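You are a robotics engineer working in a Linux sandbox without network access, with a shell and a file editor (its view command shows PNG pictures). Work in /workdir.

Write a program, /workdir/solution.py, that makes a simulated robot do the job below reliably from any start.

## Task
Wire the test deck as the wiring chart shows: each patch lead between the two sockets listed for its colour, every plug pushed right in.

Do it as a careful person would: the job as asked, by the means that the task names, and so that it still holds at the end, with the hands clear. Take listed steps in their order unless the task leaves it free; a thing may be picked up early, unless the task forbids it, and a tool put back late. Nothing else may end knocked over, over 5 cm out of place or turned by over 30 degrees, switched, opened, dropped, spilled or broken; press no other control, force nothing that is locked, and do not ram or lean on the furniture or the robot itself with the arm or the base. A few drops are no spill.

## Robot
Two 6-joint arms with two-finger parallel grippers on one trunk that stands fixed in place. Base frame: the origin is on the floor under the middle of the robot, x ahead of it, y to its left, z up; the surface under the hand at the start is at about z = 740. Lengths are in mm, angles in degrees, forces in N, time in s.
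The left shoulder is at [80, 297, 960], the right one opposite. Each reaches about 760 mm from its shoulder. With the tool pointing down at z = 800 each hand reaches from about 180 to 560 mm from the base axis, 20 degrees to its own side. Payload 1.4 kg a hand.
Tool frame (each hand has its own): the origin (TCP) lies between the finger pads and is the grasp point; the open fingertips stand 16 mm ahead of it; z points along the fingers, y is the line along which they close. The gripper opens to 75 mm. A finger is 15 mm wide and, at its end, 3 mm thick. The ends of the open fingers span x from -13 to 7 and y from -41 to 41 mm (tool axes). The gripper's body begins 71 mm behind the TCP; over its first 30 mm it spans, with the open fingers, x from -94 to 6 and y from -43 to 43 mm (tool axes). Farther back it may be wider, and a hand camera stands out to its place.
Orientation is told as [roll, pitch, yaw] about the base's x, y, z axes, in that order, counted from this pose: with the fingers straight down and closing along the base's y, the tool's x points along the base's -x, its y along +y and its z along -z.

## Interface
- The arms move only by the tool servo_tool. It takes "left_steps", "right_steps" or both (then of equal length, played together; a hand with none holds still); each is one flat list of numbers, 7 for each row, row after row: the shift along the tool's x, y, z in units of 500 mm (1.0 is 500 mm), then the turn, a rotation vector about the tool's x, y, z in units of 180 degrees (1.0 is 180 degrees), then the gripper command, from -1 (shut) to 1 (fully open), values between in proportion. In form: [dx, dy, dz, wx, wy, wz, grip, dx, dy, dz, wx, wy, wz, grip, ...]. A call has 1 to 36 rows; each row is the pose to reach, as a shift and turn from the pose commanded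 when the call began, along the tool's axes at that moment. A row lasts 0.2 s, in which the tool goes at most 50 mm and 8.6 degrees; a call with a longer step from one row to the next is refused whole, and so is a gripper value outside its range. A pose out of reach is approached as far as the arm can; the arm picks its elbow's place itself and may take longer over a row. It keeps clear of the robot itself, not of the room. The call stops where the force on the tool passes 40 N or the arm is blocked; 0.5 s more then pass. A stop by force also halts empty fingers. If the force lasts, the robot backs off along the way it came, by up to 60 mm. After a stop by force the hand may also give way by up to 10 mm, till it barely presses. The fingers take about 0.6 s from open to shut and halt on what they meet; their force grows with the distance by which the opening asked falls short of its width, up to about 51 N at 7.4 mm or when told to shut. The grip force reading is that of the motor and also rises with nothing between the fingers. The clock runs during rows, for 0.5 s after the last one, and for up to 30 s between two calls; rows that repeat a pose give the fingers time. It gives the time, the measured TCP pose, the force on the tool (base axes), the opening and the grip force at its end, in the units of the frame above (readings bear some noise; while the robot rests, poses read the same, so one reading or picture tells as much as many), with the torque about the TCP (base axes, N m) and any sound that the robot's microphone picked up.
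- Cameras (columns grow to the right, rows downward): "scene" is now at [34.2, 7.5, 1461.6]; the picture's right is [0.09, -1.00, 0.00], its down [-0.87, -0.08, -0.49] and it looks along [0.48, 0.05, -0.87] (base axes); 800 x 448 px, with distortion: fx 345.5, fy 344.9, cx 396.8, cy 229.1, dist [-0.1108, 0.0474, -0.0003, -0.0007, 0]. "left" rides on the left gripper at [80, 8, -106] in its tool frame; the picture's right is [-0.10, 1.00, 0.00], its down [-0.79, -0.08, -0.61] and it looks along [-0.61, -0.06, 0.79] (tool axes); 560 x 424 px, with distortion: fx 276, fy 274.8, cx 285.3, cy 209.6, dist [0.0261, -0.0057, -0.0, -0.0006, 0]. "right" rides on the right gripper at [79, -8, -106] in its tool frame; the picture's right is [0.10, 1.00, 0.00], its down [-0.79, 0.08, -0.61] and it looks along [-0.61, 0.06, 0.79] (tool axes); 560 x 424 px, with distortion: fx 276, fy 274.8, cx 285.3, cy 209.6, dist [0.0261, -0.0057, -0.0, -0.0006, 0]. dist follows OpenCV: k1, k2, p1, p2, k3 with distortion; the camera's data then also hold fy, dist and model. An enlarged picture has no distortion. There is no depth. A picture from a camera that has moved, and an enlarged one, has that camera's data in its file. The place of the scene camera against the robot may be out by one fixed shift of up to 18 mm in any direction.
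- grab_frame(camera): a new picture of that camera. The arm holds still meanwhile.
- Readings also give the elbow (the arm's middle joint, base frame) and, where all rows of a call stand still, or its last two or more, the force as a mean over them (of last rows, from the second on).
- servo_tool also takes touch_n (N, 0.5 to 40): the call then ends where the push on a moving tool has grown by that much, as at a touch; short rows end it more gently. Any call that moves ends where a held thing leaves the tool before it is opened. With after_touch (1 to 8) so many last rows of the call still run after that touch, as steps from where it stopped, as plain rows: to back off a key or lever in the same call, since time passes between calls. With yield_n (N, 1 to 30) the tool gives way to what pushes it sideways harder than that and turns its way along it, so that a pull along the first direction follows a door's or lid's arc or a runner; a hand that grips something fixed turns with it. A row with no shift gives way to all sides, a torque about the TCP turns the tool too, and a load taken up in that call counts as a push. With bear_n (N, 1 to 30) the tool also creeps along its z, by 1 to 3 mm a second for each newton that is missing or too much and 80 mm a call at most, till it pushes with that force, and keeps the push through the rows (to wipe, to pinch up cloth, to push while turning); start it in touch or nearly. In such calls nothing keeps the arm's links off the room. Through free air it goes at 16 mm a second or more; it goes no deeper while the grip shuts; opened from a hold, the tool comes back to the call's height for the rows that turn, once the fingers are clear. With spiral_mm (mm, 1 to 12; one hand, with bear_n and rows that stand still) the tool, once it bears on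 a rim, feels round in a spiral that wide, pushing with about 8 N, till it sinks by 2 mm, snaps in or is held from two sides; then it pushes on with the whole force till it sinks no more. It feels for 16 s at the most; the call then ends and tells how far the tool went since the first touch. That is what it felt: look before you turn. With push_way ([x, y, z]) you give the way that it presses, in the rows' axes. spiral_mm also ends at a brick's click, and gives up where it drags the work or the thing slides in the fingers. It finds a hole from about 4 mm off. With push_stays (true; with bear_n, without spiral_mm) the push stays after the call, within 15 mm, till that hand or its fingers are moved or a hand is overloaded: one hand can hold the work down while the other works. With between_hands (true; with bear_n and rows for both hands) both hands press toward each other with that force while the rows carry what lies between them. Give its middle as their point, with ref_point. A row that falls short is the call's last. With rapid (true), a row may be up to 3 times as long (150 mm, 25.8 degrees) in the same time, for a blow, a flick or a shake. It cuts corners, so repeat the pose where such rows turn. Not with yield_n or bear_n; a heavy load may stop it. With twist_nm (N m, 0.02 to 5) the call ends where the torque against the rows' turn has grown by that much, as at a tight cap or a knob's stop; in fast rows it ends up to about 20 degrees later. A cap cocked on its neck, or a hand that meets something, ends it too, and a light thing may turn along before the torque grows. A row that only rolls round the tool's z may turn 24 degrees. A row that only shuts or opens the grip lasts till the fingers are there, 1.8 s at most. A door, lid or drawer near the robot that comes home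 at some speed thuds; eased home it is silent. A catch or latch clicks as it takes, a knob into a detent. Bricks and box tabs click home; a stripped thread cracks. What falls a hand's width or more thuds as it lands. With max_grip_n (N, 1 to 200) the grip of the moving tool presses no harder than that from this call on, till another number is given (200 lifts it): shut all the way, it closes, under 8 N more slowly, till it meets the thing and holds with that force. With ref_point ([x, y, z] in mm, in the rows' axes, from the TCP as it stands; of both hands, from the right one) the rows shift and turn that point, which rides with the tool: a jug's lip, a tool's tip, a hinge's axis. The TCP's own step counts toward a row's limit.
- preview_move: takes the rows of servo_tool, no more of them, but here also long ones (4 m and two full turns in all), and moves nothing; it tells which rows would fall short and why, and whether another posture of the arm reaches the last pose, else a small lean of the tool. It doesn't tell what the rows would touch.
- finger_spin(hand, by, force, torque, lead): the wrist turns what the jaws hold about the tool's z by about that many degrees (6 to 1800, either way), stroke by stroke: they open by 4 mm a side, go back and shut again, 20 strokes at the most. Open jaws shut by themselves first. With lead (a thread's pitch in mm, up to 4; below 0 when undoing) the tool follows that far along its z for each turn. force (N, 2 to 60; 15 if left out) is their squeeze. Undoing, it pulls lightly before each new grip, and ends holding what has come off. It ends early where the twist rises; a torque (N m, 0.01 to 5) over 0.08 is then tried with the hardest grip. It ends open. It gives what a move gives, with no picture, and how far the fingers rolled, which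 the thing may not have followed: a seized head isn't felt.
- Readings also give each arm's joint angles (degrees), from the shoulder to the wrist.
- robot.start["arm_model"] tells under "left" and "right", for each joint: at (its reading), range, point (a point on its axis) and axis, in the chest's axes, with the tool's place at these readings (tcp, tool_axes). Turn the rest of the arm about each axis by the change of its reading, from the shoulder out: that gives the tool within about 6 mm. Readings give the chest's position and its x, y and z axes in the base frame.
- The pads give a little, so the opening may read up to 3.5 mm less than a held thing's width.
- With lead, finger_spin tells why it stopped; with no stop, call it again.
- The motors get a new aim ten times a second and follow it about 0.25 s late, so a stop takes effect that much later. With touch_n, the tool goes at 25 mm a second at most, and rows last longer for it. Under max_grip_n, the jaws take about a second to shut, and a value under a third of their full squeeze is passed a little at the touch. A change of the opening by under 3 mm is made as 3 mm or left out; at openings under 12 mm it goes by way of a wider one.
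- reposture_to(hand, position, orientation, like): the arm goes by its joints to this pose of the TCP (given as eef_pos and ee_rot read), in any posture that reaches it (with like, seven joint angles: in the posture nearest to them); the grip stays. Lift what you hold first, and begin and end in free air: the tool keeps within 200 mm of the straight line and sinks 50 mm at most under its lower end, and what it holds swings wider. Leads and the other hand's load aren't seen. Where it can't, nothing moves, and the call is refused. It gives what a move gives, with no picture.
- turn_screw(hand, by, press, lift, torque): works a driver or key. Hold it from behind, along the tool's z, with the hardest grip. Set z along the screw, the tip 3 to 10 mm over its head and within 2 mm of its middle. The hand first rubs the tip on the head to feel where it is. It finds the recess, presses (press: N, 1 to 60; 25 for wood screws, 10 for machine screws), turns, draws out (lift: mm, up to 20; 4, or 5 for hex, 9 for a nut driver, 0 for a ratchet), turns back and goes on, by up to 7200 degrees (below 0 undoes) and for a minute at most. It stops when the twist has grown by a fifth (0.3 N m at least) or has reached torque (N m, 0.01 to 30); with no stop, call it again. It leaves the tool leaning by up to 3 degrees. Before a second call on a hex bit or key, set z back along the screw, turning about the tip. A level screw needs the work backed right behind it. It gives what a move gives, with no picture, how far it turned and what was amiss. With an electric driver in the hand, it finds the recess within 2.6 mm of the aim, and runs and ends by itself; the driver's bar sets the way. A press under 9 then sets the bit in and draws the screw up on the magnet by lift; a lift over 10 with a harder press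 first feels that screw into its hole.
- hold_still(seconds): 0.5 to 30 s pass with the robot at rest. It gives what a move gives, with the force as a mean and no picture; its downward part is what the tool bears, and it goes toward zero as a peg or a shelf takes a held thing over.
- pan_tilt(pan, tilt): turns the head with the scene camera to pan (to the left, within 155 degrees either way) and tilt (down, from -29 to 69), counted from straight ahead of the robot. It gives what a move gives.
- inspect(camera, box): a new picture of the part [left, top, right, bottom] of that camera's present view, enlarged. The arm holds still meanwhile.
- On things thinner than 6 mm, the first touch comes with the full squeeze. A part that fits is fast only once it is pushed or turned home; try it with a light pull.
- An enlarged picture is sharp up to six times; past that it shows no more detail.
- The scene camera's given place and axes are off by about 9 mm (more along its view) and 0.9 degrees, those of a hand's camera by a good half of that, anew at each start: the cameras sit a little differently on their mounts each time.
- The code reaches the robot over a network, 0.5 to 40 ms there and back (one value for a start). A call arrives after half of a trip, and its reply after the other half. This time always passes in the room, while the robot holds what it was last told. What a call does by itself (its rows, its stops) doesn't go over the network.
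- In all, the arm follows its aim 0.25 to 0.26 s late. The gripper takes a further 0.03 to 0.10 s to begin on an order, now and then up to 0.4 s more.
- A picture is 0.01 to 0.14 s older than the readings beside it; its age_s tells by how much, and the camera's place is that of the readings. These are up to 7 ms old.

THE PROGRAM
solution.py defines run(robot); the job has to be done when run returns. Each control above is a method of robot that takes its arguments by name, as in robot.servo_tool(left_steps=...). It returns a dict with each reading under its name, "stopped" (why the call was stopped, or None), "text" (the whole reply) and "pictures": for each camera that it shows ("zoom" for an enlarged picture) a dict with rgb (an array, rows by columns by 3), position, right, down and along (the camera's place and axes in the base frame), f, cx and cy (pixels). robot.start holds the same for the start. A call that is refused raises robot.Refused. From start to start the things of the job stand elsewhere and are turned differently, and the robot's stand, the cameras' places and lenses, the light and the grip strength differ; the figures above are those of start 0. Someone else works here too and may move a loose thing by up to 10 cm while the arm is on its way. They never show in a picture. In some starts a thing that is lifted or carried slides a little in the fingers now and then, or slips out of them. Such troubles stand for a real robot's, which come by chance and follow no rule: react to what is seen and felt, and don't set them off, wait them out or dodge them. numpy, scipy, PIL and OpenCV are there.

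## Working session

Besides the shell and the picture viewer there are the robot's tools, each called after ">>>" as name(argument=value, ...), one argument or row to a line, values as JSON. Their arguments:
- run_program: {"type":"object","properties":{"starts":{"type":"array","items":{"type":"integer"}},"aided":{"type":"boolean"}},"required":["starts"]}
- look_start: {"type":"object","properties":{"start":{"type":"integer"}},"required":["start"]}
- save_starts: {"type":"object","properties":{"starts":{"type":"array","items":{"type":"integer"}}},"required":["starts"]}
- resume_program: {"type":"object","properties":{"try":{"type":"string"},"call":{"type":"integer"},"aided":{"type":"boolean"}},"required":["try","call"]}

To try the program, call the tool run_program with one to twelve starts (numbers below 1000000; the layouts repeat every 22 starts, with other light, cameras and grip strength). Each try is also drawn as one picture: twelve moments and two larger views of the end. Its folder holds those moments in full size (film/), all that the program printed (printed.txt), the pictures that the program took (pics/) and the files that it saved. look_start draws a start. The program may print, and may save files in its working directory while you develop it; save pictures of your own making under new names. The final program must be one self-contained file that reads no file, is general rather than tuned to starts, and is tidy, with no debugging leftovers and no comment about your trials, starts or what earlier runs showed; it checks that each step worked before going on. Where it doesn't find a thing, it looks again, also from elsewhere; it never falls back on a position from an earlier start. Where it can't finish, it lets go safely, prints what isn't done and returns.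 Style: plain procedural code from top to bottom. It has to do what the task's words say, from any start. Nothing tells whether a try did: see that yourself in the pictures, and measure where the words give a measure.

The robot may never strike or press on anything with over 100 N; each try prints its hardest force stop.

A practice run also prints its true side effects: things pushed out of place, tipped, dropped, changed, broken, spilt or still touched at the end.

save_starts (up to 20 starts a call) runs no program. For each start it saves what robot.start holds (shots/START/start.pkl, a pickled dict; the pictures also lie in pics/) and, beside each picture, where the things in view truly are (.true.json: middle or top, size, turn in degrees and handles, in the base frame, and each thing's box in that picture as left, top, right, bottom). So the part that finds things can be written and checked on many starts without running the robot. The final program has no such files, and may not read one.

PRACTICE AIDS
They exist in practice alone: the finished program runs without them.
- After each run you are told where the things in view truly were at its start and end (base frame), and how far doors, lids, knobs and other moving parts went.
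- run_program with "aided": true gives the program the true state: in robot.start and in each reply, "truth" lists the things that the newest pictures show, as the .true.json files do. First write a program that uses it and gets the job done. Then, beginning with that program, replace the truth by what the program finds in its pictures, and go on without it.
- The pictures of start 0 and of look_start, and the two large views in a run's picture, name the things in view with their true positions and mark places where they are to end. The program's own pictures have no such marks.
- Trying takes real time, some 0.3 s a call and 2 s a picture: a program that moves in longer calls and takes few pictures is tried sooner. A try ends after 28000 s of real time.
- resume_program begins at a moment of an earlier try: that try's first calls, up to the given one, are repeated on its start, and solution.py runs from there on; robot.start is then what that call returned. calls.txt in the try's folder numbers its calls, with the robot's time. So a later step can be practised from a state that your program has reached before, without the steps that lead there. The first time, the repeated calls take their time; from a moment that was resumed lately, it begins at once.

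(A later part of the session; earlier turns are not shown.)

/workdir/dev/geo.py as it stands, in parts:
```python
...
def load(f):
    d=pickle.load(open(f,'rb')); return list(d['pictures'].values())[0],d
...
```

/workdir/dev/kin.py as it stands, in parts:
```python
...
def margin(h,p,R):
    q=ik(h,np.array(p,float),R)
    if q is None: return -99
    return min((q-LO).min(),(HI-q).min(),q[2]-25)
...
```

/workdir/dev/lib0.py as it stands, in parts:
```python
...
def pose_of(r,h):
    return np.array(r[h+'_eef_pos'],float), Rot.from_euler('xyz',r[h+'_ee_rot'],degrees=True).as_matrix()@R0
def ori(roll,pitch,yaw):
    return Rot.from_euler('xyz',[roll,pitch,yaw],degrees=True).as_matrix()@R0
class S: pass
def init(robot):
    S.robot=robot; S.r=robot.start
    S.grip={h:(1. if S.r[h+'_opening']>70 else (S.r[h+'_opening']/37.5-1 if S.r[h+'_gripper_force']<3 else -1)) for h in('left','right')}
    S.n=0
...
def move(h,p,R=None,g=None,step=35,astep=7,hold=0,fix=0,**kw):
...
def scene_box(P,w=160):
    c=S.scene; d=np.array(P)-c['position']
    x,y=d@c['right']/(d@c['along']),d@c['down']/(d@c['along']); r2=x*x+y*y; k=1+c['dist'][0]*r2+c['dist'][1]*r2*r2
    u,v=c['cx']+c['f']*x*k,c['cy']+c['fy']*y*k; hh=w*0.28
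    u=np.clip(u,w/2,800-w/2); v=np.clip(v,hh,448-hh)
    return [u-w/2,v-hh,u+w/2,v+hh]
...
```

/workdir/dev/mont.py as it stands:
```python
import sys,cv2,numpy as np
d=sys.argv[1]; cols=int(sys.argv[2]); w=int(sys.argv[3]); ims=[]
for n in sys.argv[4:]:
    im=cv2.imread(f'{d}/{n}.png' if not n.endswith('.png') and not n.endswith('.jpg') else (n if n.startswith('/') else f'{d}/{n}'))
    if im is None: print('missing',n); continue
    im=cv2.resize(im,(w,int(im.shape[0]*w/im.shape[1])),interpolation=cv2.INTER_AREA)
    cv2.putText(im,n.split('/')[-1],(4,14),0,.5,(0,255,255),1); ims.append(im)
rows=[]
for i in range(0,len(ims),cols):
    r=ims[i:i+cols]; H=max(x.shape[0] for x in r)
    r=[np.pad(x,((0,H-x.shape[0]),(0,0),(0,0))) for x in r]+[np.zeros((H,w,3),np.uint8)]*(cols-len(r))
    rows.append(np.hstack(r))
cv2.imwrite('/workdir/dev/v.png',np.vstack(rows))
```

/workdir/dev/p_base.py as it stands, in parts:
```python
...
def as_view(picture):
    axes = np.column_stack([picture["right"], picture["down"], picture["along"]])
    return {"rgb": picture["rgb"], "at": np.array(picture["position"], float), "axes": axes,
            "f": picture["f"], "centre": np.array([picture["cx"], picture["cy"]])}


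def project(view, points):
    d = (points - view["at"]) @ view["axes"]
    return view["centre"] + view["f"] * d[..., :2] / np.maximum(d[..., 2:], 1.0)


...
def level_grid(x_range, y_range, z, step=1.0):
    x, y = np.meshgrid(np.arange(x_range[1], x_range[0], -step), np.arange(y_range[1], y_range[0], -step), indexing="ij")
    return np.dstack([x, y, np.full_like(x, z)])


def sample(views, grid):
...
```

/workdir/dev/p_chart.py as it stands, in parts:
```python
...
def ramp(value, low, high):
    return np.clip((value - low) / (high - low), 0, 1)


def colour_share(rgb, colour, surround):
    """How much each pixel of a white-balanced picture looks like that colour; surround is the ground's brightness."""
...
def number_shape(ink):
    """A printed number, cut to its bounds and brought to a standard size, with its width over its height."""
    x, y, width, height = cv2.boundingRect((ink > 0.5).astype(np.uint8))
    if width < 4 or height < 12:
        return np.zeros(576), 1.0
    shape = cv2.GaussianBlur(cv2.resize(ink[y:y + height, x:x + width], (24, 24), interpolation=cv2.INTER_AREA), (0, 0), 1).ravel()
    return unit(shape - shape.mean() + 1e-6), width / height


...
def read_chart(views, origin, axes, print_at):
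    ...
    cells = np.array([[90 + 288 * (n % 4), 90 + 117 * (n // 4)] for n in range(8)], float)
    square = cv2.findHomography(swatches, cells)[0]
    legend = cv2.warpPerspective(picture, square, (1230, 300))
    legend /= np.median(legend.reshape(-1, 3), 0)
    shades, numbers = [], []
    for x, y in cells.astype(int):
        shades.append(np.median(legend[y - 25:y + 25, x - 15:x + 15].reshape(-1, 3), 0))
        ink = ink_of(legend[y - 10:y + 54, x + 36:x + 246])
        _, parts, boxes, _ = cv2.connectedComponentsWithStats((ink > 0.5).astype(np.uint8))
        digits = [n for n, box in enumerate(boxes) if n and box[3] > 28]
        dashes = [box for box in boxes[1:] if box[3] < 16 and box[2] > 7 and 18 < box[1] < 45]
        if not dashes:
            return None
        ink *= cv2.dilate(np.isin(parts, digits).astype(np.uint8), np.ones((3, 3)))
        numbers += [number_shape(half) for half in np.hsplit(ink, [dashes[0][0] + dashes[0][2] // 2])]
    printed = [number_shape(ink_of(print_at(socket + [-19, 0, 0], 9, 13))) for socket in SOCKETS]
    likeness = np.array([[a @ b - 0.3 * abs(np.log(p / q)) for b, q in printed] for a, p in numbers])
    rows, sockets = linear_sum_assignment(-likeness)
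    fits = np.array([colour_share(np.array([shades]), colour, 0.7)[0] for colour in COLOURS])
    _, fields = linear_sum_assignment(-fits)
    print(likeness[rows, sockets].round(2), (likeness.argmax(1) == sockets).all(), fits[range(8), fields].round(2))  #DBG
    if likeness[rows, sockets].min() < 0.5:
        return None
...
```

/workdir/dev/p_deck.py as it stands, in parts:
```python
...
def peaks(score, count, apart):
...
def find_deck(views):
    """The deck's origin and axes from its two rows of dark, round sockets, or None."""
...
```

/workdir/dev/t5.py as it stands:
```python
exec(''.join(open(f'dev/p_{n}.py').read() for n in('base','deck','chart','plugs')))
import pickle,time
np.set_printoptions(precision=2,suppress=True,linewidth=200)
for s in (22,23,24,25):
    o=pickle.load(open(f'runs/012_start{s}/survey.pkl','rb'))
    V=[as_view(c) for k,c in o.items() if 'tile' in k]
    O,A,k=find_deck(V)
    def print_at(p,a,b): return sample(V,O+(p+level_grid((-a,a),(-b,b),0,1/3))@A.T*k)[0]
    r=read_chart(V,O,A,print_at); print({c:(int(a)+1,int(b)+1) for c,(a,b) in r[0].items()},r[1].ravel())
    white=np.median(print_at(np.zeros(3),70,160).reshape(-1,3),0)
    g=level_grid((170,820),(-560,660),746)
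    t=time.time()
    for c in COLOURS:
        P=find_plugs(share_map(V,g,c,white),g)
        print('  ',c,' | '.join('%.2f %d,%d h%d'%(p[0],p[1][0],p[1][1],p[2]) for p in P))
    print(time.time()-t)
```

```bash
cd /workdir; python3 - <<'EOF'
s=open('dev/p_chart.py').read()
s=s.replace('''    x, y, width, height = cv2.boundingRect((ink > 0.5).astype(np.uint8))
    if width < 4 or height < 12:
        return np.zeros(576), 1.0
''','''    _, parts, boxes, _ = cv2.connectedComponentsWithStats((ink > 0.5).astype(np.uint8))
    digits = np.isin(parts, [n for n, box in enumerate(boxes) if n and box[3] > 28 and box[2] > 8])
    if not digits.any():
        return np.zeros(576), 1.0
    x, y, width, height = cv2.boundingRect(digits.astype(np.uint8))
''')
s=s.replace('''        _, parts, boxes, _ = cv2.connectedComponentsWithStats((ink > 0.5).astype(np.uint8))
        digits = [n for n, box in enumerate(boxes) if n and box[3] > 28]
''','''        boxes = cv2.connectedComponentsWithStats((ink > 0.5).astype(np.uint8))[2]
''')
s=s.replace('''        ink *= cv2.dilate(np.isin(parts, digits).astype(np.uint8), np.ones((3, 3)))
''','')
open('dev/p_chart.py','w').write(s)
EOF
python3 dev/t5.py
```

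```text
[0.95 0.98 0.96 0.97 0.96 0.95 0.97 0.95 0.97 0.97 0.96 0.97 0.96 0.97 0.98 0.98] True [1. 1. 1. 1. 1. 1. 1. 1.]
{'red': (2, 11), 'orange': (12, 13), 'yellow': (5, 14), 'green': (6, 15), 'blue': (8, 16), 'purple': (4, 7), 'white': (3, 10), 'black': (1, 9)} [663.54 334.91 740.   653.34 -99.23 740.  ]
   red 1.52 260,375 h178 | 1.48 262,427 h180 | 0.90 726,322 h194 | 0.88 759,341 h14
   orange 1.38 513,-106 h180 | 1.38 514,-159 h182 | 0.86 722,212 h188 | 0.85 756,229 h10
   yellow 1.54 225,545 h182 | 1.52 789,561 h2 | 1.46 332,-285 h168 | 1.43 349,-232 h166
   green 1.39 590,-290 h188 | 1.39 583,-238 h186 | 0.87 724,-270 h20 | 0.80 751,4 h0
   blue 1.42 406,444 h158 | 1.35 426,493 h158 | 1.06 462,474 h326 | 0.94 549,442 h330
   purple 1.32 525,485 h190 | 1.31 518,538 h188 | 0.79 667,202 h188 | 0.78 706,219 h10
   white 1.29 276,-199 h146 | 1.29 306,-156 h146 | 1.23 190,170 h272 | 1.04 815,471 h268
   black 1.25 803,-327 h2 | 1.25 426,185 h92 | 1.21 429,155 h274 | 0.95 539,288 h2
6.824286460876465
[0.95 0.95 0.97 0.95 0.94 0.96 0.97 0.95 0.92 0.93 0.95 0.97 0.98 0.93 0.95 0.95] True [1. 1. 1. 1. 1. 1. 1. 1.]
{'red': (2, 11), 'orange': (12, 13), 'yellow': (5, 14), 'green': (6, 15), 'blue': (8, 16), 'purple': (4, 7), 'white': (3, 10), 'black': (1, 9)} [ 639.89  211.77  740.    609.44 -218.54  740.  ]
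   red 1.51 394,248 h148 | 1.51 421,292 h150 | 0.84 732,206 h8 | 0.83 697,190 h188
   orange 1.43 541,-255 h190 | 1.41 548,-307 h190 | 0.81 725,95 h2 | 0.80 785,-15 h270
   yellow 1.54 265,440 h180 | 1.41 456,-353 h166 | 1.40 443,-403 h166 | 0.93 577,594 h46
   green 1.39 544,-348 h196 | 1.29 560,-398 h196 | 1.07 584,-338 h10 | 0.94 686,-359 h26
   blue 1.48 316,368 h182 | 1.46 314,420 h182 | 0.91 448,423 h352 | 0.77 683,199 h10
   purple 1.41 452,339 h188 | 1.37 444,390 h190 | 0.92 591,370 h26 | 0.90 575,359 h10
   white 1.35 323,-199 h174 | 1.33 638,196 h84 | 1.30 319,-251 h174 | 0.97 254,87 h86
   black 1.28 559,292 h208 | 1.23 453,71 h90 | 1.18 453,41 h270 | 1.00 568,167 h2
5.897465467453003
[0.96 0.96 0.97 0.96 0.96 0.95 0.95 0.96 0.95 0.95 0.96 0.97 0.98 0.96 0.95 0.97] True [1. 1. 1. 1. 1. 1. 1. 1.]
{'red': (2, 11), 'orange': (12, 13), 'yellow': (5, 14), 'green': (6, 15), 'blue': (8, 16), 'purple': (4, 7), 'white': (3, 10), 'black': (1, 9)} [ 556.9   257.99  740.    592.81 -166.34  740.  ]
   red 1.48 217,362 h200 | 1.47 235,313 h202 | 0.79 646,264 h16 | 0.78 611,242 h196
   orange 1.40 480,-251 h168 | 1.39 490,-200 h168 | 0.78 656,154 h10 | 0.77 725,53 h276
   yellow 1.54 197,483 h180 | 1.49 727,487 h0 | 1.47 378,-253 h178 | 1.46 375,-305 h178
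   green 1.36 575,-310 h162 | 1.28 591,-261 h162 | 1.00 808,-54 h16 | 0.98 764,-69 h200
   blue 1.48 295,488 h198 | 1.46 311,439 h198 | 1.02 327,501 h24 | 0.88 427,508 h2
   purple 1.39 535,408 h168 | 1.33 546,459 h166 | 0.97 675,427 h336 | 0.71 570,126 h192
   white 1.33 318,-200 h148 | 1.28 291,-245 h152 | 1.23 777,-333 h266 | 1.21 752,400 h268
   black 1.50 807,-382 h0 | 1.40 199,-389 h182 | 1.16 369,95 h276 | 1.13 365,126 h96
5.600699186325073
[0.97 0.97 0.97 0.97 0.94 0.97 0.95 0.97 0.96 0.96 0.96 0.97 0.94 0.96 0.96 0.94] True [1. 1. 1. 1. 1. 1. 1. 1.]
{'red': (2, 11), 'orange': (12, 13), 'yellow': (5, 14), 'green': (6, 15), 'blue': (8, 16), 'purple': (4, 7), 'white': (3, 10), 'black': (1, 9)} [ 642.46  267.31  740.    642.6  -153.99  740.  ]
   red 1.50 301,298 h166 | 1.50 287,249 h166 | 0.83 734,269 h14 | 0.83 699,251 h190
   orange 1.42 524,-240 h178 | 1.36 527,-189 h178 | 0.82 699,145 h186 | 0.81 735,160 h6
   yellow 1.53 242,479 h180 | 1.49 787,478 h0 | 1.49 413,-259 h196 | 1.49 426,-308 h196
   green 1.38 612,-316 h172 | 1.37 618,-265 h172 | 0.83 742,-329 h4 | 0.81 735,-68 h-2
   blue 1.41 394,444 h212 | 1.39 367,488 h208 | 0.95 442,459 h144 | 0.93 481,431 h326
   purple 1.43 537,460 h184 | 1.41 539,409 h184 | 0.92 669,464 h350 | 0.75 687,155 h10
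   white 1.35 648,260 h196 | 1.27 273,-232 h174 | 1.26 278,-181 h174 | 1.23 810,-220 h88
   black 1.47 234,-381 h180 | 1.25 552,365 h202 | 1.25 568,317 h200 | 1.23 426,124 h92
6.447850704193115
```

```bash
cd /workdir; cat > dev/p_plugs.py <<'EOF'


def plug_zones(heading, step):
    """Averaging weights for the parts of a lying plug in a level_grid picture; heading is the way of its pin."""
    reach = int(45 / step)
    x, y = -np.mgrid[-reach:reach + 1, -reach:reach + 1] * step
    c, s = np.cos(np.radians(heading)), np.sin(np.radians(heading))
    along, aside = c * x + s * y, abs(c * y - s * x)
    limits = {"body": (-12.5, 12.5, 0, 5.5), "flanks": (-12, 12, 8.5, 11), "front": (16, 26, 3.5, 6), "rear": (-26, -16, 5, 8),
              "pin": (16, 27, 0, 1), "beyond": (33, 42, 0, 2), "cone": (-21, -15, 0, 2), "cord": (-42, -26, 0, 4)}
    zones = {}
    for name, (start, end, inner, outer) in limits.items():
        mask = ramp(along, start - step, start) * ramp(along, end + step, end) * ramp(aside, inner - step, inner) * ramp(aside, outer + step, outer)
        zones[name] = (mask / mask.sum()).astype(np.float32)
    return zones


def find_plugs(views, grid, colour, white, allowed):
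    """Lying plugs of a colour, the likeliest first, as (score, middle of the body, heading of the pin)."""
    step = grid[0, 0, 0] - grid[1, 0, 0]
    picture, seen = sample(views, grid)
    picture /= white
    coarse = np.clip(cv2.resize(picture.mean(2), None, fx=step / 4, fy=step / 4, interpolation=cv2.INTER_AREA) * 120, 1, 255)
    surround = cv2.resize(cv2.medianBlur(coarse.astype(np.uint8), 15), picture.shape[1::-1]) / 120
    share = (colour_share(picture, colour, surround) * seen).astype(np.float32)
    disc = cv2.getStructuringElement(cv2.MORPH_ELLIPSE, (int(3.5 / step) * 2 + 1,) * 2)
    cords = cv2.dilate(cv2.morphologyEx(share, cv2.MORPH_TOPHAT, disc), disc)
    glint = cv2.dilate(ramp(cv2.morphologyEx(picture.min(2), cv2.MORPH_TOPHAT, disc) / surround, 0.1, 0.4), np.ones((3, 3)))
    solid = (cv2.blur(share, (int(9 / step),) * 2) - 0.9 * cv2.blur(share, (int(31 / step),) * 2)) * allowed
    reach, play = int(45 / step), int(12 / step)
    maps = [np.pad(m.astype(np.float32), reach + play) for m in (share, cords, glint)]
    zones_at, found = {}, []

    def match(row, col, heading):
        if heading not in zones_at:
            zones_at[heading] = plug_zones(heading, step)
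        z = zones_at[heading]
        shape = z["body"] - z["flanks"] - 0.4 * z["front"] - 0.4 * z["rear"]
        down, right, value = peaks(cv2.matchTemplate(maps[0][row:row + 2 * (reach + play) + 1, col:col + 2 * (reach + play) + 1], shape, cv2.TM_CCORR), 1, 1)[0]
        return value, row + down, col + right, heading

    for row, col, value in peaks(solid, 12, int(11 / step)):
        if value < 0.15:
            break
        rough = max(match(row, col, heading) for heading in range(0, 180, 12))[3]
        value, row, col, axis = max(match(row, col, heading) for heading in range(rough - 8, rough + 9, 2))
        own, cord, shine = (m[row:row + 2 * reach + 1, col:col + 2 * reach + 1] for m in maps)
        for heading in (axis, axis + 180):
            z = plug_zones(heading, step)
            ends = (z["cord"] * cord + z["cone"] * own + z["pin"] * shine - z["beyond"] * np.maximum(own, cord)).sum()
            found.append((value * (0.25 + ends / 4), grid[0, 0] - step * np.array([row - play, col - play, 0]), heading))
            found[-1] += (np.array([value] + [(z[k] * m).sum() for k, m in (("cord", cord), ("cone", own), ("pin", shine), ("beyond", np.maximum(own, cord)))]),)  #DBG
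    plugs = []
    for plug in sorted(found, key=lambda plug: -plug[0]):
        if all(np.linalg.norm(plug[1] - other[1]) > 11 for other in plugs):
            plugs.append(plug)
    return plugs
EOF
cat > dev/t5.py <<'EOF'
exec(''.join(open(f'dev/p_{n}.py').read() for n in('base','deck','chart','plugs')))
import pickle,time
np.set_printoptions(precision=1,suppress=True,linewidth=200)
for s in (22,23,24,25):
    o=pickle.load(open(f'runs/012_start{s}/survey.pkl','rb'))
    V=[as_view(c) for k,c in o.items() if 'tile' in k]
    O,A,k=find_deck(V)
    def print_at(p,a,b): return sample(V,O+(p+level_grid((-a,a),(-b,b),0,1/3))@A.T*k)[0]
    white=np.median(print_at(np.zeros(3),70,160).reshape(-1,3),0)
    g=level_grid((170,820),(-560,660),746)
    t=time.time()
    for c in COLOURS:
        P=find_plugs(V,g,c,white,1)[:4]
        print('  ',c,' | '.join('%.2f %d,%d h%d'%(p[0],p[1][0],p[1][1],p[2])+(str(p[3]) if c in('white','black') else '') for p in P))
    print(time.time()-t)
EOF
python3 dev/t5.py
```

```text
   red 0.95 261,375 h178 | 0.92 264,427 h178 | 0.25 756,336 h262 | 0.22 476,654 h184
   orange 0.91 515,-106 h180 | 0.85 515,-158 h178 | 0.24 753,223 h260 | 0.17 725,217 h256
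   yellow 0.98 333,-285 h168 | 0.95 349,-232 h168 | 0.41 788,561 h2 | 0.36 227,546 h188
   green 0.93 592,-290 h188 | 0.92 585,-238 h186 | 0.25 732,-259 h42 | 0.21 748,0 h260
   blue 0.95 406,444 h158 | 0.92 426,493 h158 | 0.23 701,320 h256 | 0.21 553,435 h108
   purple 0.88 527,485 h190 | 0.87 520,538 h190 | 0.23 669,540 h314 | 0.19 699,214 h260
   white 0.83 307,-157 h146[0.9 1.  0.9 1.  0.1] | 0.82 277,-200 h144[0.9 0.9 0.8 1.  0. ] | 0.27 192,170 h276[0.6 0.7 0.8 0.  0.8] | 0.18 235,34 h6[0.5 0.3 0.  0.  0. ]
   black 0.56 537,287 h8[0.8 0.7 0.3 0.8 0. ] | 0.38 803,-327 h0[0.7 0.1 1.  0.  0. ] | 0.35 428,181 h86[0.6 0.3 1.  0.  0. ] | 0.16 428,158 h300[0.6 0.1 0.  0.  0. ]
5.260318994522095
   red 0.99 421,292 h150 | 0.99 394,247 h150 | 0.20 729,201 h258 | 0.19 514,538 h84
   orange 0.95 550,-306 h188 | 0.93 543,-254 h188 | 0.32 784,-9 h276 | 0.23 721,90 h258
   yellow 0.96 456,-353 h166 | 0.95 444,-404 h166 | 0.42 265,441 h176 | 0.24 577,594 h48
   green 0.90 547,-347 h196 | 0.88 560,-398 h196 | 0.29 693,-347 h46 | 0.22 705,-135 h278
   blue 0.94 317,368 h182 | 0.93 316,420 h182 | 0.23 675,193 h256 | 0.22 455,417 h128
   purple 0.95 454,339 h190 | 0.92 446,391 h188 | 0.25 595,379 h44 | 0.23 585,411 h132
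   white 0.90 324,-199 h176[0.9 1.  0.9 1.  0. ] | 0.87 320,-252 h176[0.9 1.  0.9 1.  0. ] | 0.31 638,195 h82[0.6 0.  1.  0.  0. ] | 0.25 202,-457 h70[0.7 0.2 0.2 0.1 0. ]
   black 0.91 562,294 h208[0.9 1.  1.  1.  0. ] | 0.58 567,167 h4[0.8 0.7 0.3 0.8 0. ] | 0.30 453,66 h90[0.6 0.3 1.  0.  0.2] | 0.22 453,44 h118[0.6 0.5 0.  0.  0.1]
5.344783306121826
   red 0.97 218,362 h200 | 0.96 236,314 h200 | 0.24 641,257 h264 | 0.20 415,586 h86
   orange 0.95 481,-251 h168 | 0.92 491,-200 h168 | 0.31 724,59 h286 | 0.21 650,148 h266
   yellow 0.94 377,-305 h176 | 0.93 380,-253 h176 | 0.43 254,484 h4 | 0.34 725,487 h2
   green 0.95 575,-310 h162 | 0.93 592,-261 h160 | 0.39 766,-68 h200 | 0.29 808,-53 h16
   blue 0.93 295,488 h198 | 0.91 312,439 h200 | 0.22 592,244 h264 | 0.17 435,503 h136
   purple 0.96 535,408 h168 | 0.88 547,458 h170 | 0.24 678,422 h114 | 0.18 580,132 h266
   white 0.84 319,-201 h150[0.9 0.9 0.9 1.  0.1] | 0.80 292,-245 h150[0.9 0.6 0.9 1.  0. ] | 0.18 186,-408 h272[0.6 0.4 0.  0.  0.2] | 0.17 631,656 h36[0.4 0.4 0.3 0.  0. ]
   black 0.48 476,223 h2[0.8 0.6 0.2 0.4 0. ] | 0.38 807,-382 h0[0.8 0.  1.  0.  0. ] | 0.35 205,-388 h174[0.6 0.1 1.  0.2 0. ] | 0.27 369,121 h84[0.6 0.3 1.  0.  0.4]
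5.3876776695251465
   red 0.96 301,298 h164 | 0.95 287,249 h164 | 0.24 730,263 h260 | 0.19 482,579 h84
   orange 0.92 526,-240 h178 | 0.91 528,-189 h178 | 0.30 800,65 h258 | 0.23 731,156 h262
   yellow 0.96 427,-308 h196 | 0.95 414,-259 h196 | 0.44 241,479 h176 | 0.41 330,479 h4
   green 0.93 619,-266 h174 | 0.92 613,-316 h172 | 0.24 758,-313 h46 | 0.21 731,-65 h280
   blue 0.89 395,445 h212 | 0.85 368,488 h212 | 0.28 468,442 h328 | 0.28 443,458 h142
   purple 0.93 539,460 h184 | 0.93 541,409 h184 | 0.25 671,461 h132 | 0.16 679,149 h258
   white 0.87 279,-181 h174[0.9 1.  0.9 1.  0. ] | 0.82 274,-232 h172[0.9 0.8 0.8 1.  0. ] | 0.31 642,251 h84[0.6 0.  1.  0.  0. ] | 0.28 810,-220 h86[0.5 0.3 1.  0.  0.1]
   black 0.91 554,366 h200[0.9 1.  1.  1.  0. ] | 0.91 570,318 h198[0.9 1.  1.  1.  0. ] | 0.52 536,217 h2[0.8 0.6 0.1 0.8 0. ] | 0.43 237,-380 h176[0.7 0.  1.  0.3 0. ]
5.5236124992370605
```

```bash
cd /workdir; cat > dev/t6.py <<'EOF'
exec(''.join(open(f'dev/p_{n}.py').read() for n in('base','deck')))
import pickle,time
np.set_printoptions(precision=1,suppress=True,linewidth=200)
R0=np.diag([-1.,1,-1])
ims=[]
def tips(v,p,R,guess):
    g=v['rgb'].astype(np.float32).max(2); out=[]
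    for P in guess:
        u=project(v,p+R@P); k=v['f']/145
        x0,y0=int(u[0]-14*k),int(u[1]-14*k); w=g[y0:y0+int(34*k),x0:x0+int(28*k)]
        dark=np.percentile(w,5); light=np.percentile(w,70)
        big=cv2.resize(w,None,fx=4,fy=4,interpolation=cv2.INTER_CUBIC)
        m=cv2.morphologyEx((big<(dark+light)/2).astype('u1'),cv2.MORPH_OPEN,np.ones((5,5)))
        n,l,st,_=cv2.connectedComponentsWithStats(m); i=1+np.argmax(st[1:,4]); ys,xs=np.nonzero(l==i)
        top=ys.min(); out.append([x0+(xs[ys<top+4*k].mean()+.5)/4-.5,y0+(top+.5)/4-.5])
    return np.array(out)
A={'left':[],'right':[]}
for s in range(22):
    st=pickle.load(open(f'shots/{s}/start.pkl','rb'))
    for h in A:
        c=dict(st['pictures'][h]); K=np.array([[c['f'],0,c['cx']],[0,c['fy'],c['cy']],[0,0,1]]); K2=K.copy(); K2[1,1]=c['f']
        c['rgb']=cv2.undistort(c['rgb'],K,np.array(c['dist']),None,K2); v=as_view(c)
        p=np.array(st[h+'_eef_pos']); R=Rotation.from_euler('xyz',st[h+'_ee_rot'],degrees=True).as_matrix()@R0
        o=st[h+'_opening']
        t=tips(v,p,R,[np.array([4,-o/2-1.5,16]),np.array([4,o/2+1.5,16])])
        d=ray(v,t)@R; cam=R.T@(v['at']-p)
        P=cam+d*(16-cam[2])/d[:,2:]
        A[h].append(P[:,:2].ravel())
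        if s<6: print(s,h,cam,v['f'],o,P[:,:2].ravel())
for h in A:
    a=np.array(A[h]); print(h,np.median(a,0),a.std(0),np.median(a[:,3]-a[:,1]),np.sort(a[:,3]-a[:,1]),np.sort(a[:,0]),np.sort(a[:,0]-a[:,2]))
EOF
python3 dev/t6.py;  python3 dev/mont.py dev 2 600 left_tips right_tips
```

```text
0 left [  79.6    6.6 -105.8] 276.0 74.9 [ 11.5 -34.7   9.1  37.9]
0 right [  79.8   -7.3 -106.5] 276.0 74.9 [ -4.6 -33.4  -3.8  44.2]
1 left [  78.3    7.5 -105.3] 276.0 75.1 [  9.4 -36.3   9.4  36.8]
1 right [  80.1   -8.1 -106.3] 276.0 75.1 [ 10.6 -40.9  10.8  47.7]
2 left [  79.2    8.4 -105.6] 276.0 75.1 [ 12.1 -38.9  12.6  36.8]
2 right [  79.5   -8.1 -106.4] 276.0 75.1 [  4.  -45.9   3.6  29.8]
3 left [  79.9    7.  -105.8] 276.0 75.0 [  4.6 -35.4   4.2  40.1]
3 right [  79.7   -7.4 -106.7] 276.0 75.0 [  6.1 -37.5   6.9  42.1]
4 left [  80.1    7.1 -106. ] 276.0 74.9 [  1.3 -36.1   1.4  50.9]
4 right [  79.5   -7.2 -106.5] 276.0 74.9 [  2.6 -37.9   2.8  46.7]
5 left [  80.2    8.3 -105.9] 276.0 74.9 [  4.3 -41.3   4.3  37. ]
5 right [  78.7   -7.6 -106.5] 276.0 74.9 [  6.3 -39.5   7.2  40.3]
left [  5.7 -37.9   5.3  39.5] [4.2 4.  4.1 4.1] 78.13613604255363 [72.  72.7 73.1 73.7 74.8 75.6 75.7 76.5 77.  77.9 78.1 78.2 78.3 78.9 78.9 79.7 80.5 80.7 81.1 82.  85.2 87. ] [-2.1 -0.5  1.3  2.1  3.4  3.9  4.3  4.5  4.6  5.4  5.4  5.9  6.1  6.2  6.3  7.7  7.8  9.4  9.4 11.5 12.1 17.4] [-1.3 -0.9 -0.7 -0.5 -0.4 -0.3 -0.1 -0.1 -0.  -0.  -0.   0.1  0.1  0.4  0.4  0.5  0.7  2.4  2.8  4.   4.2  4.7]
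right [  6.3 -39.2   6.9  40.5] [5.2 3.7 3.9 4.5] 79.87576810908459 [71.8 72.4 72.9 73.4 75.7 76.8 77.5 77.6 78.1 79.5 79.8 79.9 80.1 80.3 80.4 80.8 82.4 82.5 82.5 83.1 84.6 88.6] [-4.6  2.2  2.6  2.7  3.1  4.   5.1  5.1  5.1  6.1  6.3  6.4  6.7  7.7  8.3  9.2  9.7 10.5 10.6 10.9 19.2 19.4] [-4.2 -1.1 -0.9 -0.8 -0.8 -0.8 -0.6 -0.5 -0.4 -0.2 -0.2 -0.1  0.   0.   0.   0.1  0.4  0.7  0.9  1.3  7.8 11. ]
```

View /workdir/dev/v.png

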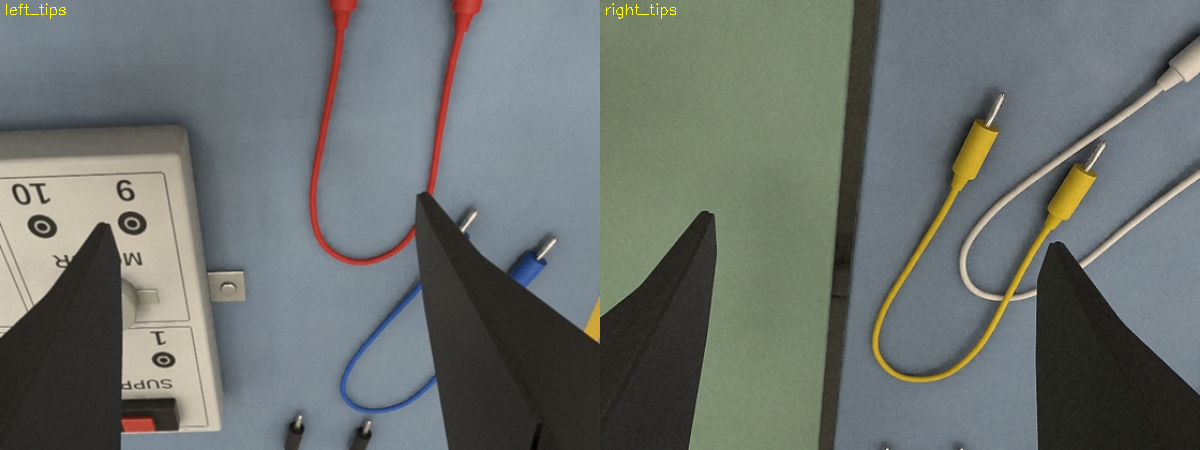

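```bash
cd /workdir; cut -c1-260 runs/011_start4/printed.txt | head -40; cat > dev/x1.py <<'EOF'
def run(robot):
    init(robot); out={}
    def take(name,cam,box):
        r=robot.inspect(camera=cam,box=[int(b) for b in box])
        p=dict(r['pictures']['zoom']); p['state']={k:v for k,v in S.r.items() if k not in('pictures','text','truth')}; out[name]=p; return p
    PARK={'left':([150,600,1010],ori(0,0,60)),'right':([150,-600,1010],ori(0,0,-60))}
    both(PARK['left'],PARK['right'])
    S.r=robot.pan_tilt(pan=0,tilt=58)
    c=robot.grab_frame(camera='scene')['pictures']['scene']; S.scene=c
    def uv(P):
        d=np.array(P)-c['position']; x,y=d@c['right']/(d@c['along']),d@c['down']/(d@c['along']); r2=x*x+y*y; k=1+c['dist'][0]*r2+c['dist'][1]*r2*r2
        return c['cx']+c['f']*x*k,c['cy']+c['fy']*y*k
    U=np.array([uv([x,y,740]) for x in(160,800) for y in(-540,0,640)]); lo,hi=U.min(0),U.max(0); print(lo,hi)
    w,hh=(hi-lo)/3
    for i in range(3):
        for j in range(3): take('tile%d%d'%(i,j),'scene',[lo[0]+i*w-6,lo[1]+j*hh-4,lo[0]+(i+1)*w+6,lo[1]+(j+1)*hh+4])
    O,A,k=find_deck([as_view(p) for p in out.values()])
    take('deck','scene',scene_box(O+[15,0,0],c['f']*0.62))
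    for h,s in(('left',1),('right',-1)):
        for n,(x,y,z,r,p,yw) in enumerate([(-60,120,930,0,0,-20),(-90,40,880,0,0,-20),(-50,110,830,0,-20,-10),(50,110,830,0,-25,-20),(-50,0,830,0,-25,-40),(50,20,830,0,-25,-45),(-50,150,830,0,-20,0),
                (-120,60,850,0,0,-35),(-60,60,900,-25,-20,-20),(-60,60,900,25,-20,-20),(-60,-40,900,0,-20,30),(-60,150,900,0,-10,-80),(0,60,960,0,-30,-30),(-60,60,860,0,-45,-20),(-60,120,930,0,0,-20)]):
            P=O+[x,y*s,z-772]; R=ori(r*s,p,yw*s)
            if margin(h,P,R)<3: print('skip',h,n); continue
            move(h,P,R,step=45,astep=8,hold=1); take('%s%d'%(h,n),h,[0,0,560,424])
        move(h,*PARK[h],step=45,astep=8)
    pickle.dump(out,open('survey.pkl','wb'))
    print('\n'*2200)
def both(tl,tr):
    P={h:pose_of(S.r,h) for h in('left','right')}; T={'left':tl,'right':tr}; n=1; D={}
    for h in P:
        w=Rot.from_matrix(P[h][1].T@T[h][1]).as_rotvec(); d=P[h][1].T@(np.array(T[h][0])-P[h][0]); D[h]=(d,w)
        n=max(n,int(np.ceil(np.linalg.norm(d)/40)),int(np.ceil(np.degrees(np.linalg.norm(w))/8)))
    S.r=S.robot.servo_tool(**{h+'_steps':[float(x) for i in list(range(1,n+1))+[n] for x in list(D[h][0]*i/n/500)+list(D[h][1]*i/n/np.pi)+[1]] for h in P})
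EOF
(sed '/^if __name__/,$d' dev/kin.py; cat dev/lib0.py dev/p_base.py dev/p_deck.py dev/x1.py) > solution.py; sed -i "s/print('\\\\n'\*2200)/print(' '*2200)/" solution.py; tail -12 solution.py | head -4
```

```text
 t=95.4 left [360.1, 125.2, 807.5] [-1.0, -46.9, -17.4] F [-0.8, -0.1, 5.3] op 10.9 gf 56.6 j [34.1, 11.3, 0.0, 150.6, -27.8, 101.1, 11.5] None []
   TEXT ["left joints allow a turn about the tool's z of: [130.0, -110.0]", 'the left tool went since the first touch: [-0.4, 0.5, -4.2]']
26.580565214157104
   truth w0 [([367.0, 231.0, 778.0], -139.0, 90), ([375.0, 130.0, 785.0], -99.0, 2)]
 t=99.0 left [359.8, 125.2, 802.6] [-1.3, -48.0, -17.1] F [-9.3, 5.3, 18.8] op 10.9 gf 56.1 j [34.2, 12.9, 0.0, 151.9, -31.8, 101.3, 11.5] None [('heard', 'snap')]
   TEXT ["left joints allow a turn about the tool's z of: [130.0, -110.0]", 'heard: snap']
4.803985357284546
   truth w1 [([367.0, 231.0, 778.0], -139.0, 90), ([375.0, 131.0, 782.0], -99.0, 2)]
 t=102.5 left [360.2, 125.8, 800.4] [-1.3, -48.4, -16.9] F [-15.8, 9.2, 29.2] op 10.9 gf 55.6 j [34.2, 13.6, 0.0, 152.3, -33.3, 101.6, 11.6] None []
   TEXT ["left joints allow a turn about the tool's z of: [130.0, -110.0]"]
4.172072172164917
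   truth w2 [([367.0, 230.0, 778.0], -139.0, 90), ([375.0, 131.0, 781.0], -98.0, 2)]
grip -0.41333333333333333 t=103.5 left [360.4, 126.1, 796.5] [-0.7, -48.5, -17.3] F [-3.1, 0.8, 4.9] op 21.8 gf 0.0 j [34.4, 14.7, 0.0, 152.5, -34.6, 102.1, 11.5] stopped in row 1 (left hand): the force on the tool passed its limit at 98 N (the readings are fr
   TEXT ["left joints allow a turn about the tool's z of: [130.0, -110.0]", 'stops so far: 1, the hardest at 98 N', 'stopped in row 1 (left hand): the force on the tool passed its limit at 98 N (the readings are from after the stop); the commanded pose is now 
   truth w3 [([367.0, 231.0, 778.0], -139.0, 90), ([375.0, 131.0, 781.0], -99.0, 1)]
move left [317.7 140.2 861.3] n 3 real 0.63 t=104.6 left [320.2, 136.3, 861.6] [-1.2, -48.6, -17.2] F [1.2, 0.3, 0.1] op 21.8 gf 0.1 j [37.9, -11.0, 0.0, 155.3, -11.2, 104.3, 14.0] None []
   TEXT ["left joints allow a turn about the tool's z of: [140.0, -110.0]", 'stops so far: 1, the hardest at 98 N']
   truth w4 [([367.0, 231.0, 778.0], -139.0, 90), ([375.0, 131.0, 781.0], -99.0, 1)]
            P=O+[x,y*s,z-772]; R=ori(r*s,p,yw*s)
            if margin(h,P,R)<3: print('skip',h,n); continue
            move(h,P,R,step=45,astep=8,hold=1); take('%s%d'%(h,n),h,[0,0,560,424])
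        move(h,*PARK[h],step=45,astep=8)
```

>>> run_program(
  starts=[26,27,28,29],
)

```text
start 26: the program ran to its end; ended at 64 s after 73 calls; force stops 0; side effects: none; picture: runs/013_start26/film.png
truly, at the start (base frame, mm): blue patch lead middle [523.0, 492.0, 743.0]; blue banana plug middle [427.0, 469.0, 746.0], turned -61.0 degrees; blue banana plug middle [452.0, 423.0, 746.0], turned -62.0 degrees; red patch lead middle [458.0, 312.0, 743.0]; red banana plug middle [371.0, 360.0, 746.0], turned -104.0 degrees; red banana plug middle [359.0, 310.0, 746.0], turned -104.0 degrees; white patch lead middle [469.0, -248.0, 743.0]; white banana plug middle [402.0, -174.0, 746.0], turned -123.0 degrees; white banana plug middle [374.0, -218.0, 746.0], turned -123.0 degrees; yellow patch lead middle [372.0, -287.0, 743.0]; yellow banana plug middle [276.0, -261.0, 746.0], turned -90.0 degrees; yellow banana plug middle [276.0, -313.0, 746.0], turned -90.0 degrees; purple patch lead middle [634.0, 402.0, 743.0]; purple banana plug middle [552.0, 459.0, 746.0], turned -110.0 degrees; purple banana plug middle [535.0, 410.0, 746.0], turned -110.0 degrees; black patch lead middle [670.0, 353.0, 744.0]
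truly, at the end (base frame, mm): blue patch lead middle [523.0, 492.0, 743.0]; blue banana plug middle [427.0, 469.0, 746.0], turned -61.0 degrees; blue banana plug middle [452.0, 423.0, 746.0], turned -62.0 degrees; red patch lead middle [458.0, 312.0, 743.0]; red banana plug middle [371.0, 360.0, 746.0], turned -104.0 degrees; red banana plug middle [359.0, 310.0, 746.0], turned -104.0 degrees; white patch lead middle [469.0, -248.0, 743.0]; white banana plug middle [402.0, -174.0, 746.0], turned -123.0 degrees; white banana plug middle [374.0, -218.0, 746.0], turned -123.0 degrees; yellow patch lead middle [372.0, -287.0, 743.0]; yellow banana plug middle [276.0, -261.0, 746.0], turned -90.0 degrees; yellow banana plug middle [276.0, -313.0, 746.0], turned -90.0 degrees; purple patch lead middle [634.0, 402.0, 743.0]; purple banana plug middle [552.0, 459.0, 746.0], turned -110.0 degrees; purple banana plug middle [535.0, 410.0, 746.0], turned -110.0 degrees; black patch lead middle [670.0, 353.0, 744.0]
 [-0.2, -1.1, 19.6] F [-3.2, -1.7, -2.0] op 75.0 gf 0.1 j [36.5, 36.2, 0.0, 66.8, 76.0, 90.5, 16.9] None []
move right [ 150. -600. 1010.] n 14 real 2.29 t=64.3 right [151.2, -597.6, 1008.6] [-0.6, 0.1, -60.0] F [-1.3, 1.6, -1.6] op 75.0 gf 0.1 j [-71.1, 18.8, 0.0, 76.1, 85.1, 90.7, -11.0] None []

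start 27: the program ran to its end; ended at 68 s after 75 calls; force stops 0; side effects: none; picture: runs/013_start27/film.png
truly, at the start (base frame, mm): blue patch lead middle [467.0, 446.0, 743.0]; blue banana plug middle [368.0, 469.0, 746.0], turned -72.0 degrees; blue banana plug middle [384.0, 419.0, 746.0], turned -72.0 degrees; red patch lead middle [368.0, 227.0, 743.0]; red banana plug middle [272.0, 247.0, 746.0], turned -89.0 degrees; red banana plug middle [273.0, 195.0, 746.0], turned -89.0 degrees; white patch lead middle [401.0, -236.0, 743.0]; white banana plug middle [302.0, -249.0, 746.0], turned -67.0 degrees; white banana plug middle [322.0, -297.0, 746.0], turned -67.0 degrees; yellow patch lead middle [476.0, -408.0, 743.0]; yellow banana plug middle [408.0, -336.0, 746.0], turned -121.0 degrees; yellow banana plug middle [381.0, -380.0, 746.0], turned -121.0 degrees; purple patch lead middle [731.0, 336.0, 743.0]; purple banana plug middle [650.0, 392.0, 746.0], turned -110.0 degrees; purple banana plug middle [632.0, 344.0, 746.0], turned -110.0 degrees; black patch lead middle [631.0, 313.0, 743.0]
truly, at the end (base frame, mm): blue patch lead middle [467.0, 446.0, 743.0]; blue banana plug middle [368.0, 469.0, 746.0], turned -72.0 degrees; blue banana plug middle [384.0, 419.0, 746.0], turned -72.0 degrees; red patch lead middle [368.0, 227.0, 743.0]; red banana plug middle [272.0, 247.0, 746.0], turned -89.0 degrees; red banana plug middle [273.0, 195.0, 746.0], turned -89.0 degrees; white patch lead middle [401.0, -236.0, 743.0]; white banana plug middle [302.0, -249.0, 746.0], turned -67.0 degrees; white banana plug middle [322.0, -297.0, 746.0], turned -67.0 degrees; yellow patch lead middle [476.0, -408.0, 743.0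]; yellow banana plug middle [408.0, -336.0, 746.0], turned -121.0 degrees; yellow banana plug middle [381.0, -380.0, 746.0], turned -121.0 degrees; purple patch lead middle [731.0, 336.0, 743.0]; purple banana plug middle [650.0, 392.0, 746.0], turned -110.0 degrees; purple banana plug middle [632.0, 344.0, 746.0], turned -110.0 degrees; black patch lead middle [631.0, 313.0, 743.0]
 [0.1, -1.0, 19.6] F [-3.0, -1.4, -1.5] op 74.9 gf 0.0 j [30.3, 25.6, 0.0, 84.0, 69.4, 90.1, 10.7] None []
move right [ 150. -600. 1010.] n 12 real 1.93 t=67.5 right [155.8, -598.3, 1011.5] [-0.7, -0.1, -59.4] F [-1.0, 3.0, -1.3] op 74.9 gf 0.0 j [-70.3, 19.1, 0.0, 74.9, 85.7, 90.7, -10.9] None []

start 28: the program ran to its end; ended at 63 s after 69 calls; force stops 0; side effects: none; picture: runs/013_start28/film.png
truly, at the start (base frame, mm): blue patch lead middle [368.0, 312.0, 743.0]; blue banana plug middle [273.0, 340.0, 746.0], turned -91.0 degrees; blue banana plug middle [272.0, 288.0, 746.0], turned -91.0 degrees; red patch lead middle [413.0, 155.0, 743.0]; red banana plug middle [335.0, 212.0, 746.0], turned -117.0 degrees; red banana plug middle [311.0, 166.0, 746.0], turned -117.0 degrees; white patch lead middle [380.0, -325.0, 743.0]; white banana plug middle [290.0, -284.0, 746.0], turned -100.0 degrees; white banana plug middle [281.0, -335.0, 746.0], turned -100.0 degrees; yellow patch lead middle [538.0, -412.0, 743.0]; yellow banana plug middle [436.0, -422.0, 746.0], turned -56.0 degrees; yellow banana plug middle [465.0, -464.0, 746.0], turned -56.0 degrees; purple patch lead middle [666.0, 235.0, 743.0]; purple banana plug middle [586.0, 301.0, 746.0], turned -116.0 degrees; purple banana plug middle [572.0, 251.0, 746.0], turned -118.0 degrees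; black patch lead middle [629.0, 172.0, 744.0]
truly, at the end (base frame, mm): blue patch lead middle [368.0, 312.0, 743.0]; blue banana plug middle [273.0, 340.0, 746.0], turned -91.0 degrees; blue banana plug middle [272.0, 288.0, 746.0], turned -91.0 degrees; red patch lead middle [413.0, 155.0, 743.0]; red banana plug middle [335.0, 212.0, 746.0], turned -117.0 degrees; red banana plug middle [311.0, 166.0, 746.0], turned -117.0 degrees; white patch lead middle [380.0, -325.0, 743.0]; white banana plug middle [290.0, -284.0, 746.0], turned -100.0 degrees; white banana plug middle [281.0, -335.0, 746.0], turned -100.0 degrees; yellow patch lead middle [538.0, -412.0, 743.0]; yellow banana plug middle [436.0, -422.0, 746.0], turned -56.0 degrees; yellow banana plug middle [465.0, -464.0, 746.0], turned -56.0 degrees; purple patch lead middle [666.0, 235.0, 743.0]; purple banana plug middle [586.0, 301.0, 746.0], turned -116.0 degrees; purple banana plug middle [572.0, 251.0, 746.0], turned -118.0 degrees; black patch lead middle [629.0, 172.0, 744.0]
 [0.0, -0.6, 19.6] F [-2.9, -0.4, -0.7] op 75.0 gf 0.0 j [16.4, 22.6, 0.0, 88.5, 68.3, 90.0, -3.2] None []
move right [ 150. -600. 1010.] n 11 real 2.36 t=62.7 right [154.3, -601.3, 1009.5] [-0.4, -0.4, -59.2] F [-1.6, 2.3, -1.7] op 75.0 gf 0.1 j [-70.8, 19.4, 0.0, 75.0, 85.1, 90.4, -11.6] None []

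start 29: the program ran to its end; ended at 65 s after 73 calls; force stops 0; side effects: none; picture: runs/013_start29/film.png
truly, at the start (base frame, mm): blue patch lead middle [423.0, 264.0, 743.0]; blue banana plug middle [342.0, 322.0, 746.0], turned -110.0 degrees; blue banana plug middle [324.0, 273.0, 746.0], turned -111.0 degrees; red patch lead middle [386.0, 139.0, 743.0]; red banana plug middle [313.0, 185.0, 746.0], turned -125.0 degrees; red banana plug middle [283.0, 142.0, 746.0], turned -125.0 degrees; white patch lead middle [466.0, -385.0, 743.0]; white banana plug middle [379.0, -337.0, 746.0], turned -103.0 degrees; white banana plug middle [367.0, -387.0, 746.0], turned -104.0 degrees; yellow patch lead middle [393.0, -489.0, 743.0]; yellow banana plug middle [306.0, -441.0, 746.0], turned -104.0 degrees; yellow banana plug middle [294.0, -492.0, 746.0], turned -104.0 degrees; purple patch lead middle [626.0, 296.0, 743.0]; purple banana plug middle [548.0, 358.0, 746.0], turned -113.0 degrees; purple banana plug middle [527.0, 311.0, 746.0], turned -113.0 degrees; black patch lead middle [607.0, 186.0, 743.0]
truly, at the end (base frame, mm): blue patch lead middle [423.0, 264.0, 743.0]; blue banana plug middle [342.0, 322.0, 746.0], turned -110.0 degrees; blue banana plug middle [324.0, 273.0, 746.0], turned -111.0 degrees; red patch lead middle [386.0, 139.0, 743.0]; red banana plug middle [313.0, 185.0, 746.0], turned -125.0 degrees; red banana plug middle [283.0, 142.0, 746.0], turned -125.0 degrees; white patch lead middle [466.0, -385.0, 743.0]; white banana plug middle [379.0, -337.0, 746.0], turned -103.0 degrees; white banana plug middle [367.0, -387.0, 746.0], turned -104.0 degrees; yellow patch lead middle [393.0, -489.0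, 743.0]; yellow banana plug middle [306.0, -441.0, 746.0], turned -104.0 degrees; yellow banana plug middle [294.0, -492.0, 746.0], turned -104.0 degrees; purple patch lead middle [626.0, 296.0, 743.0]; purple banana plug middle [548.0, 358.0, 746.0], turned -113.0 degrees; purple banana plug middle [527.0, 311.0, 746.0], turned -113.0 degrees; black patch lead middle [607.0, 186.0, 743.0]
 [0.2, -1.1, 19.9] F [-2.7, -0.3, -2.1] op 75.0 gf 0.0 j [15.9, 14.8, 0.0, 98.3, 65.8, 89.7, -3.9] None []
move right [ 150. -600. 1010.] n 10 real 1.96 t=65.4 right [149.2, -599.7, 1012.7] [-0.9, -0.3, -59.4] F [-0.3, 1.2, -1.4] op 75.0 gf 0.0 j [-71.3, 18.8, 0.0, 75.1, 85.7, 90.8, -11.9] None []
```

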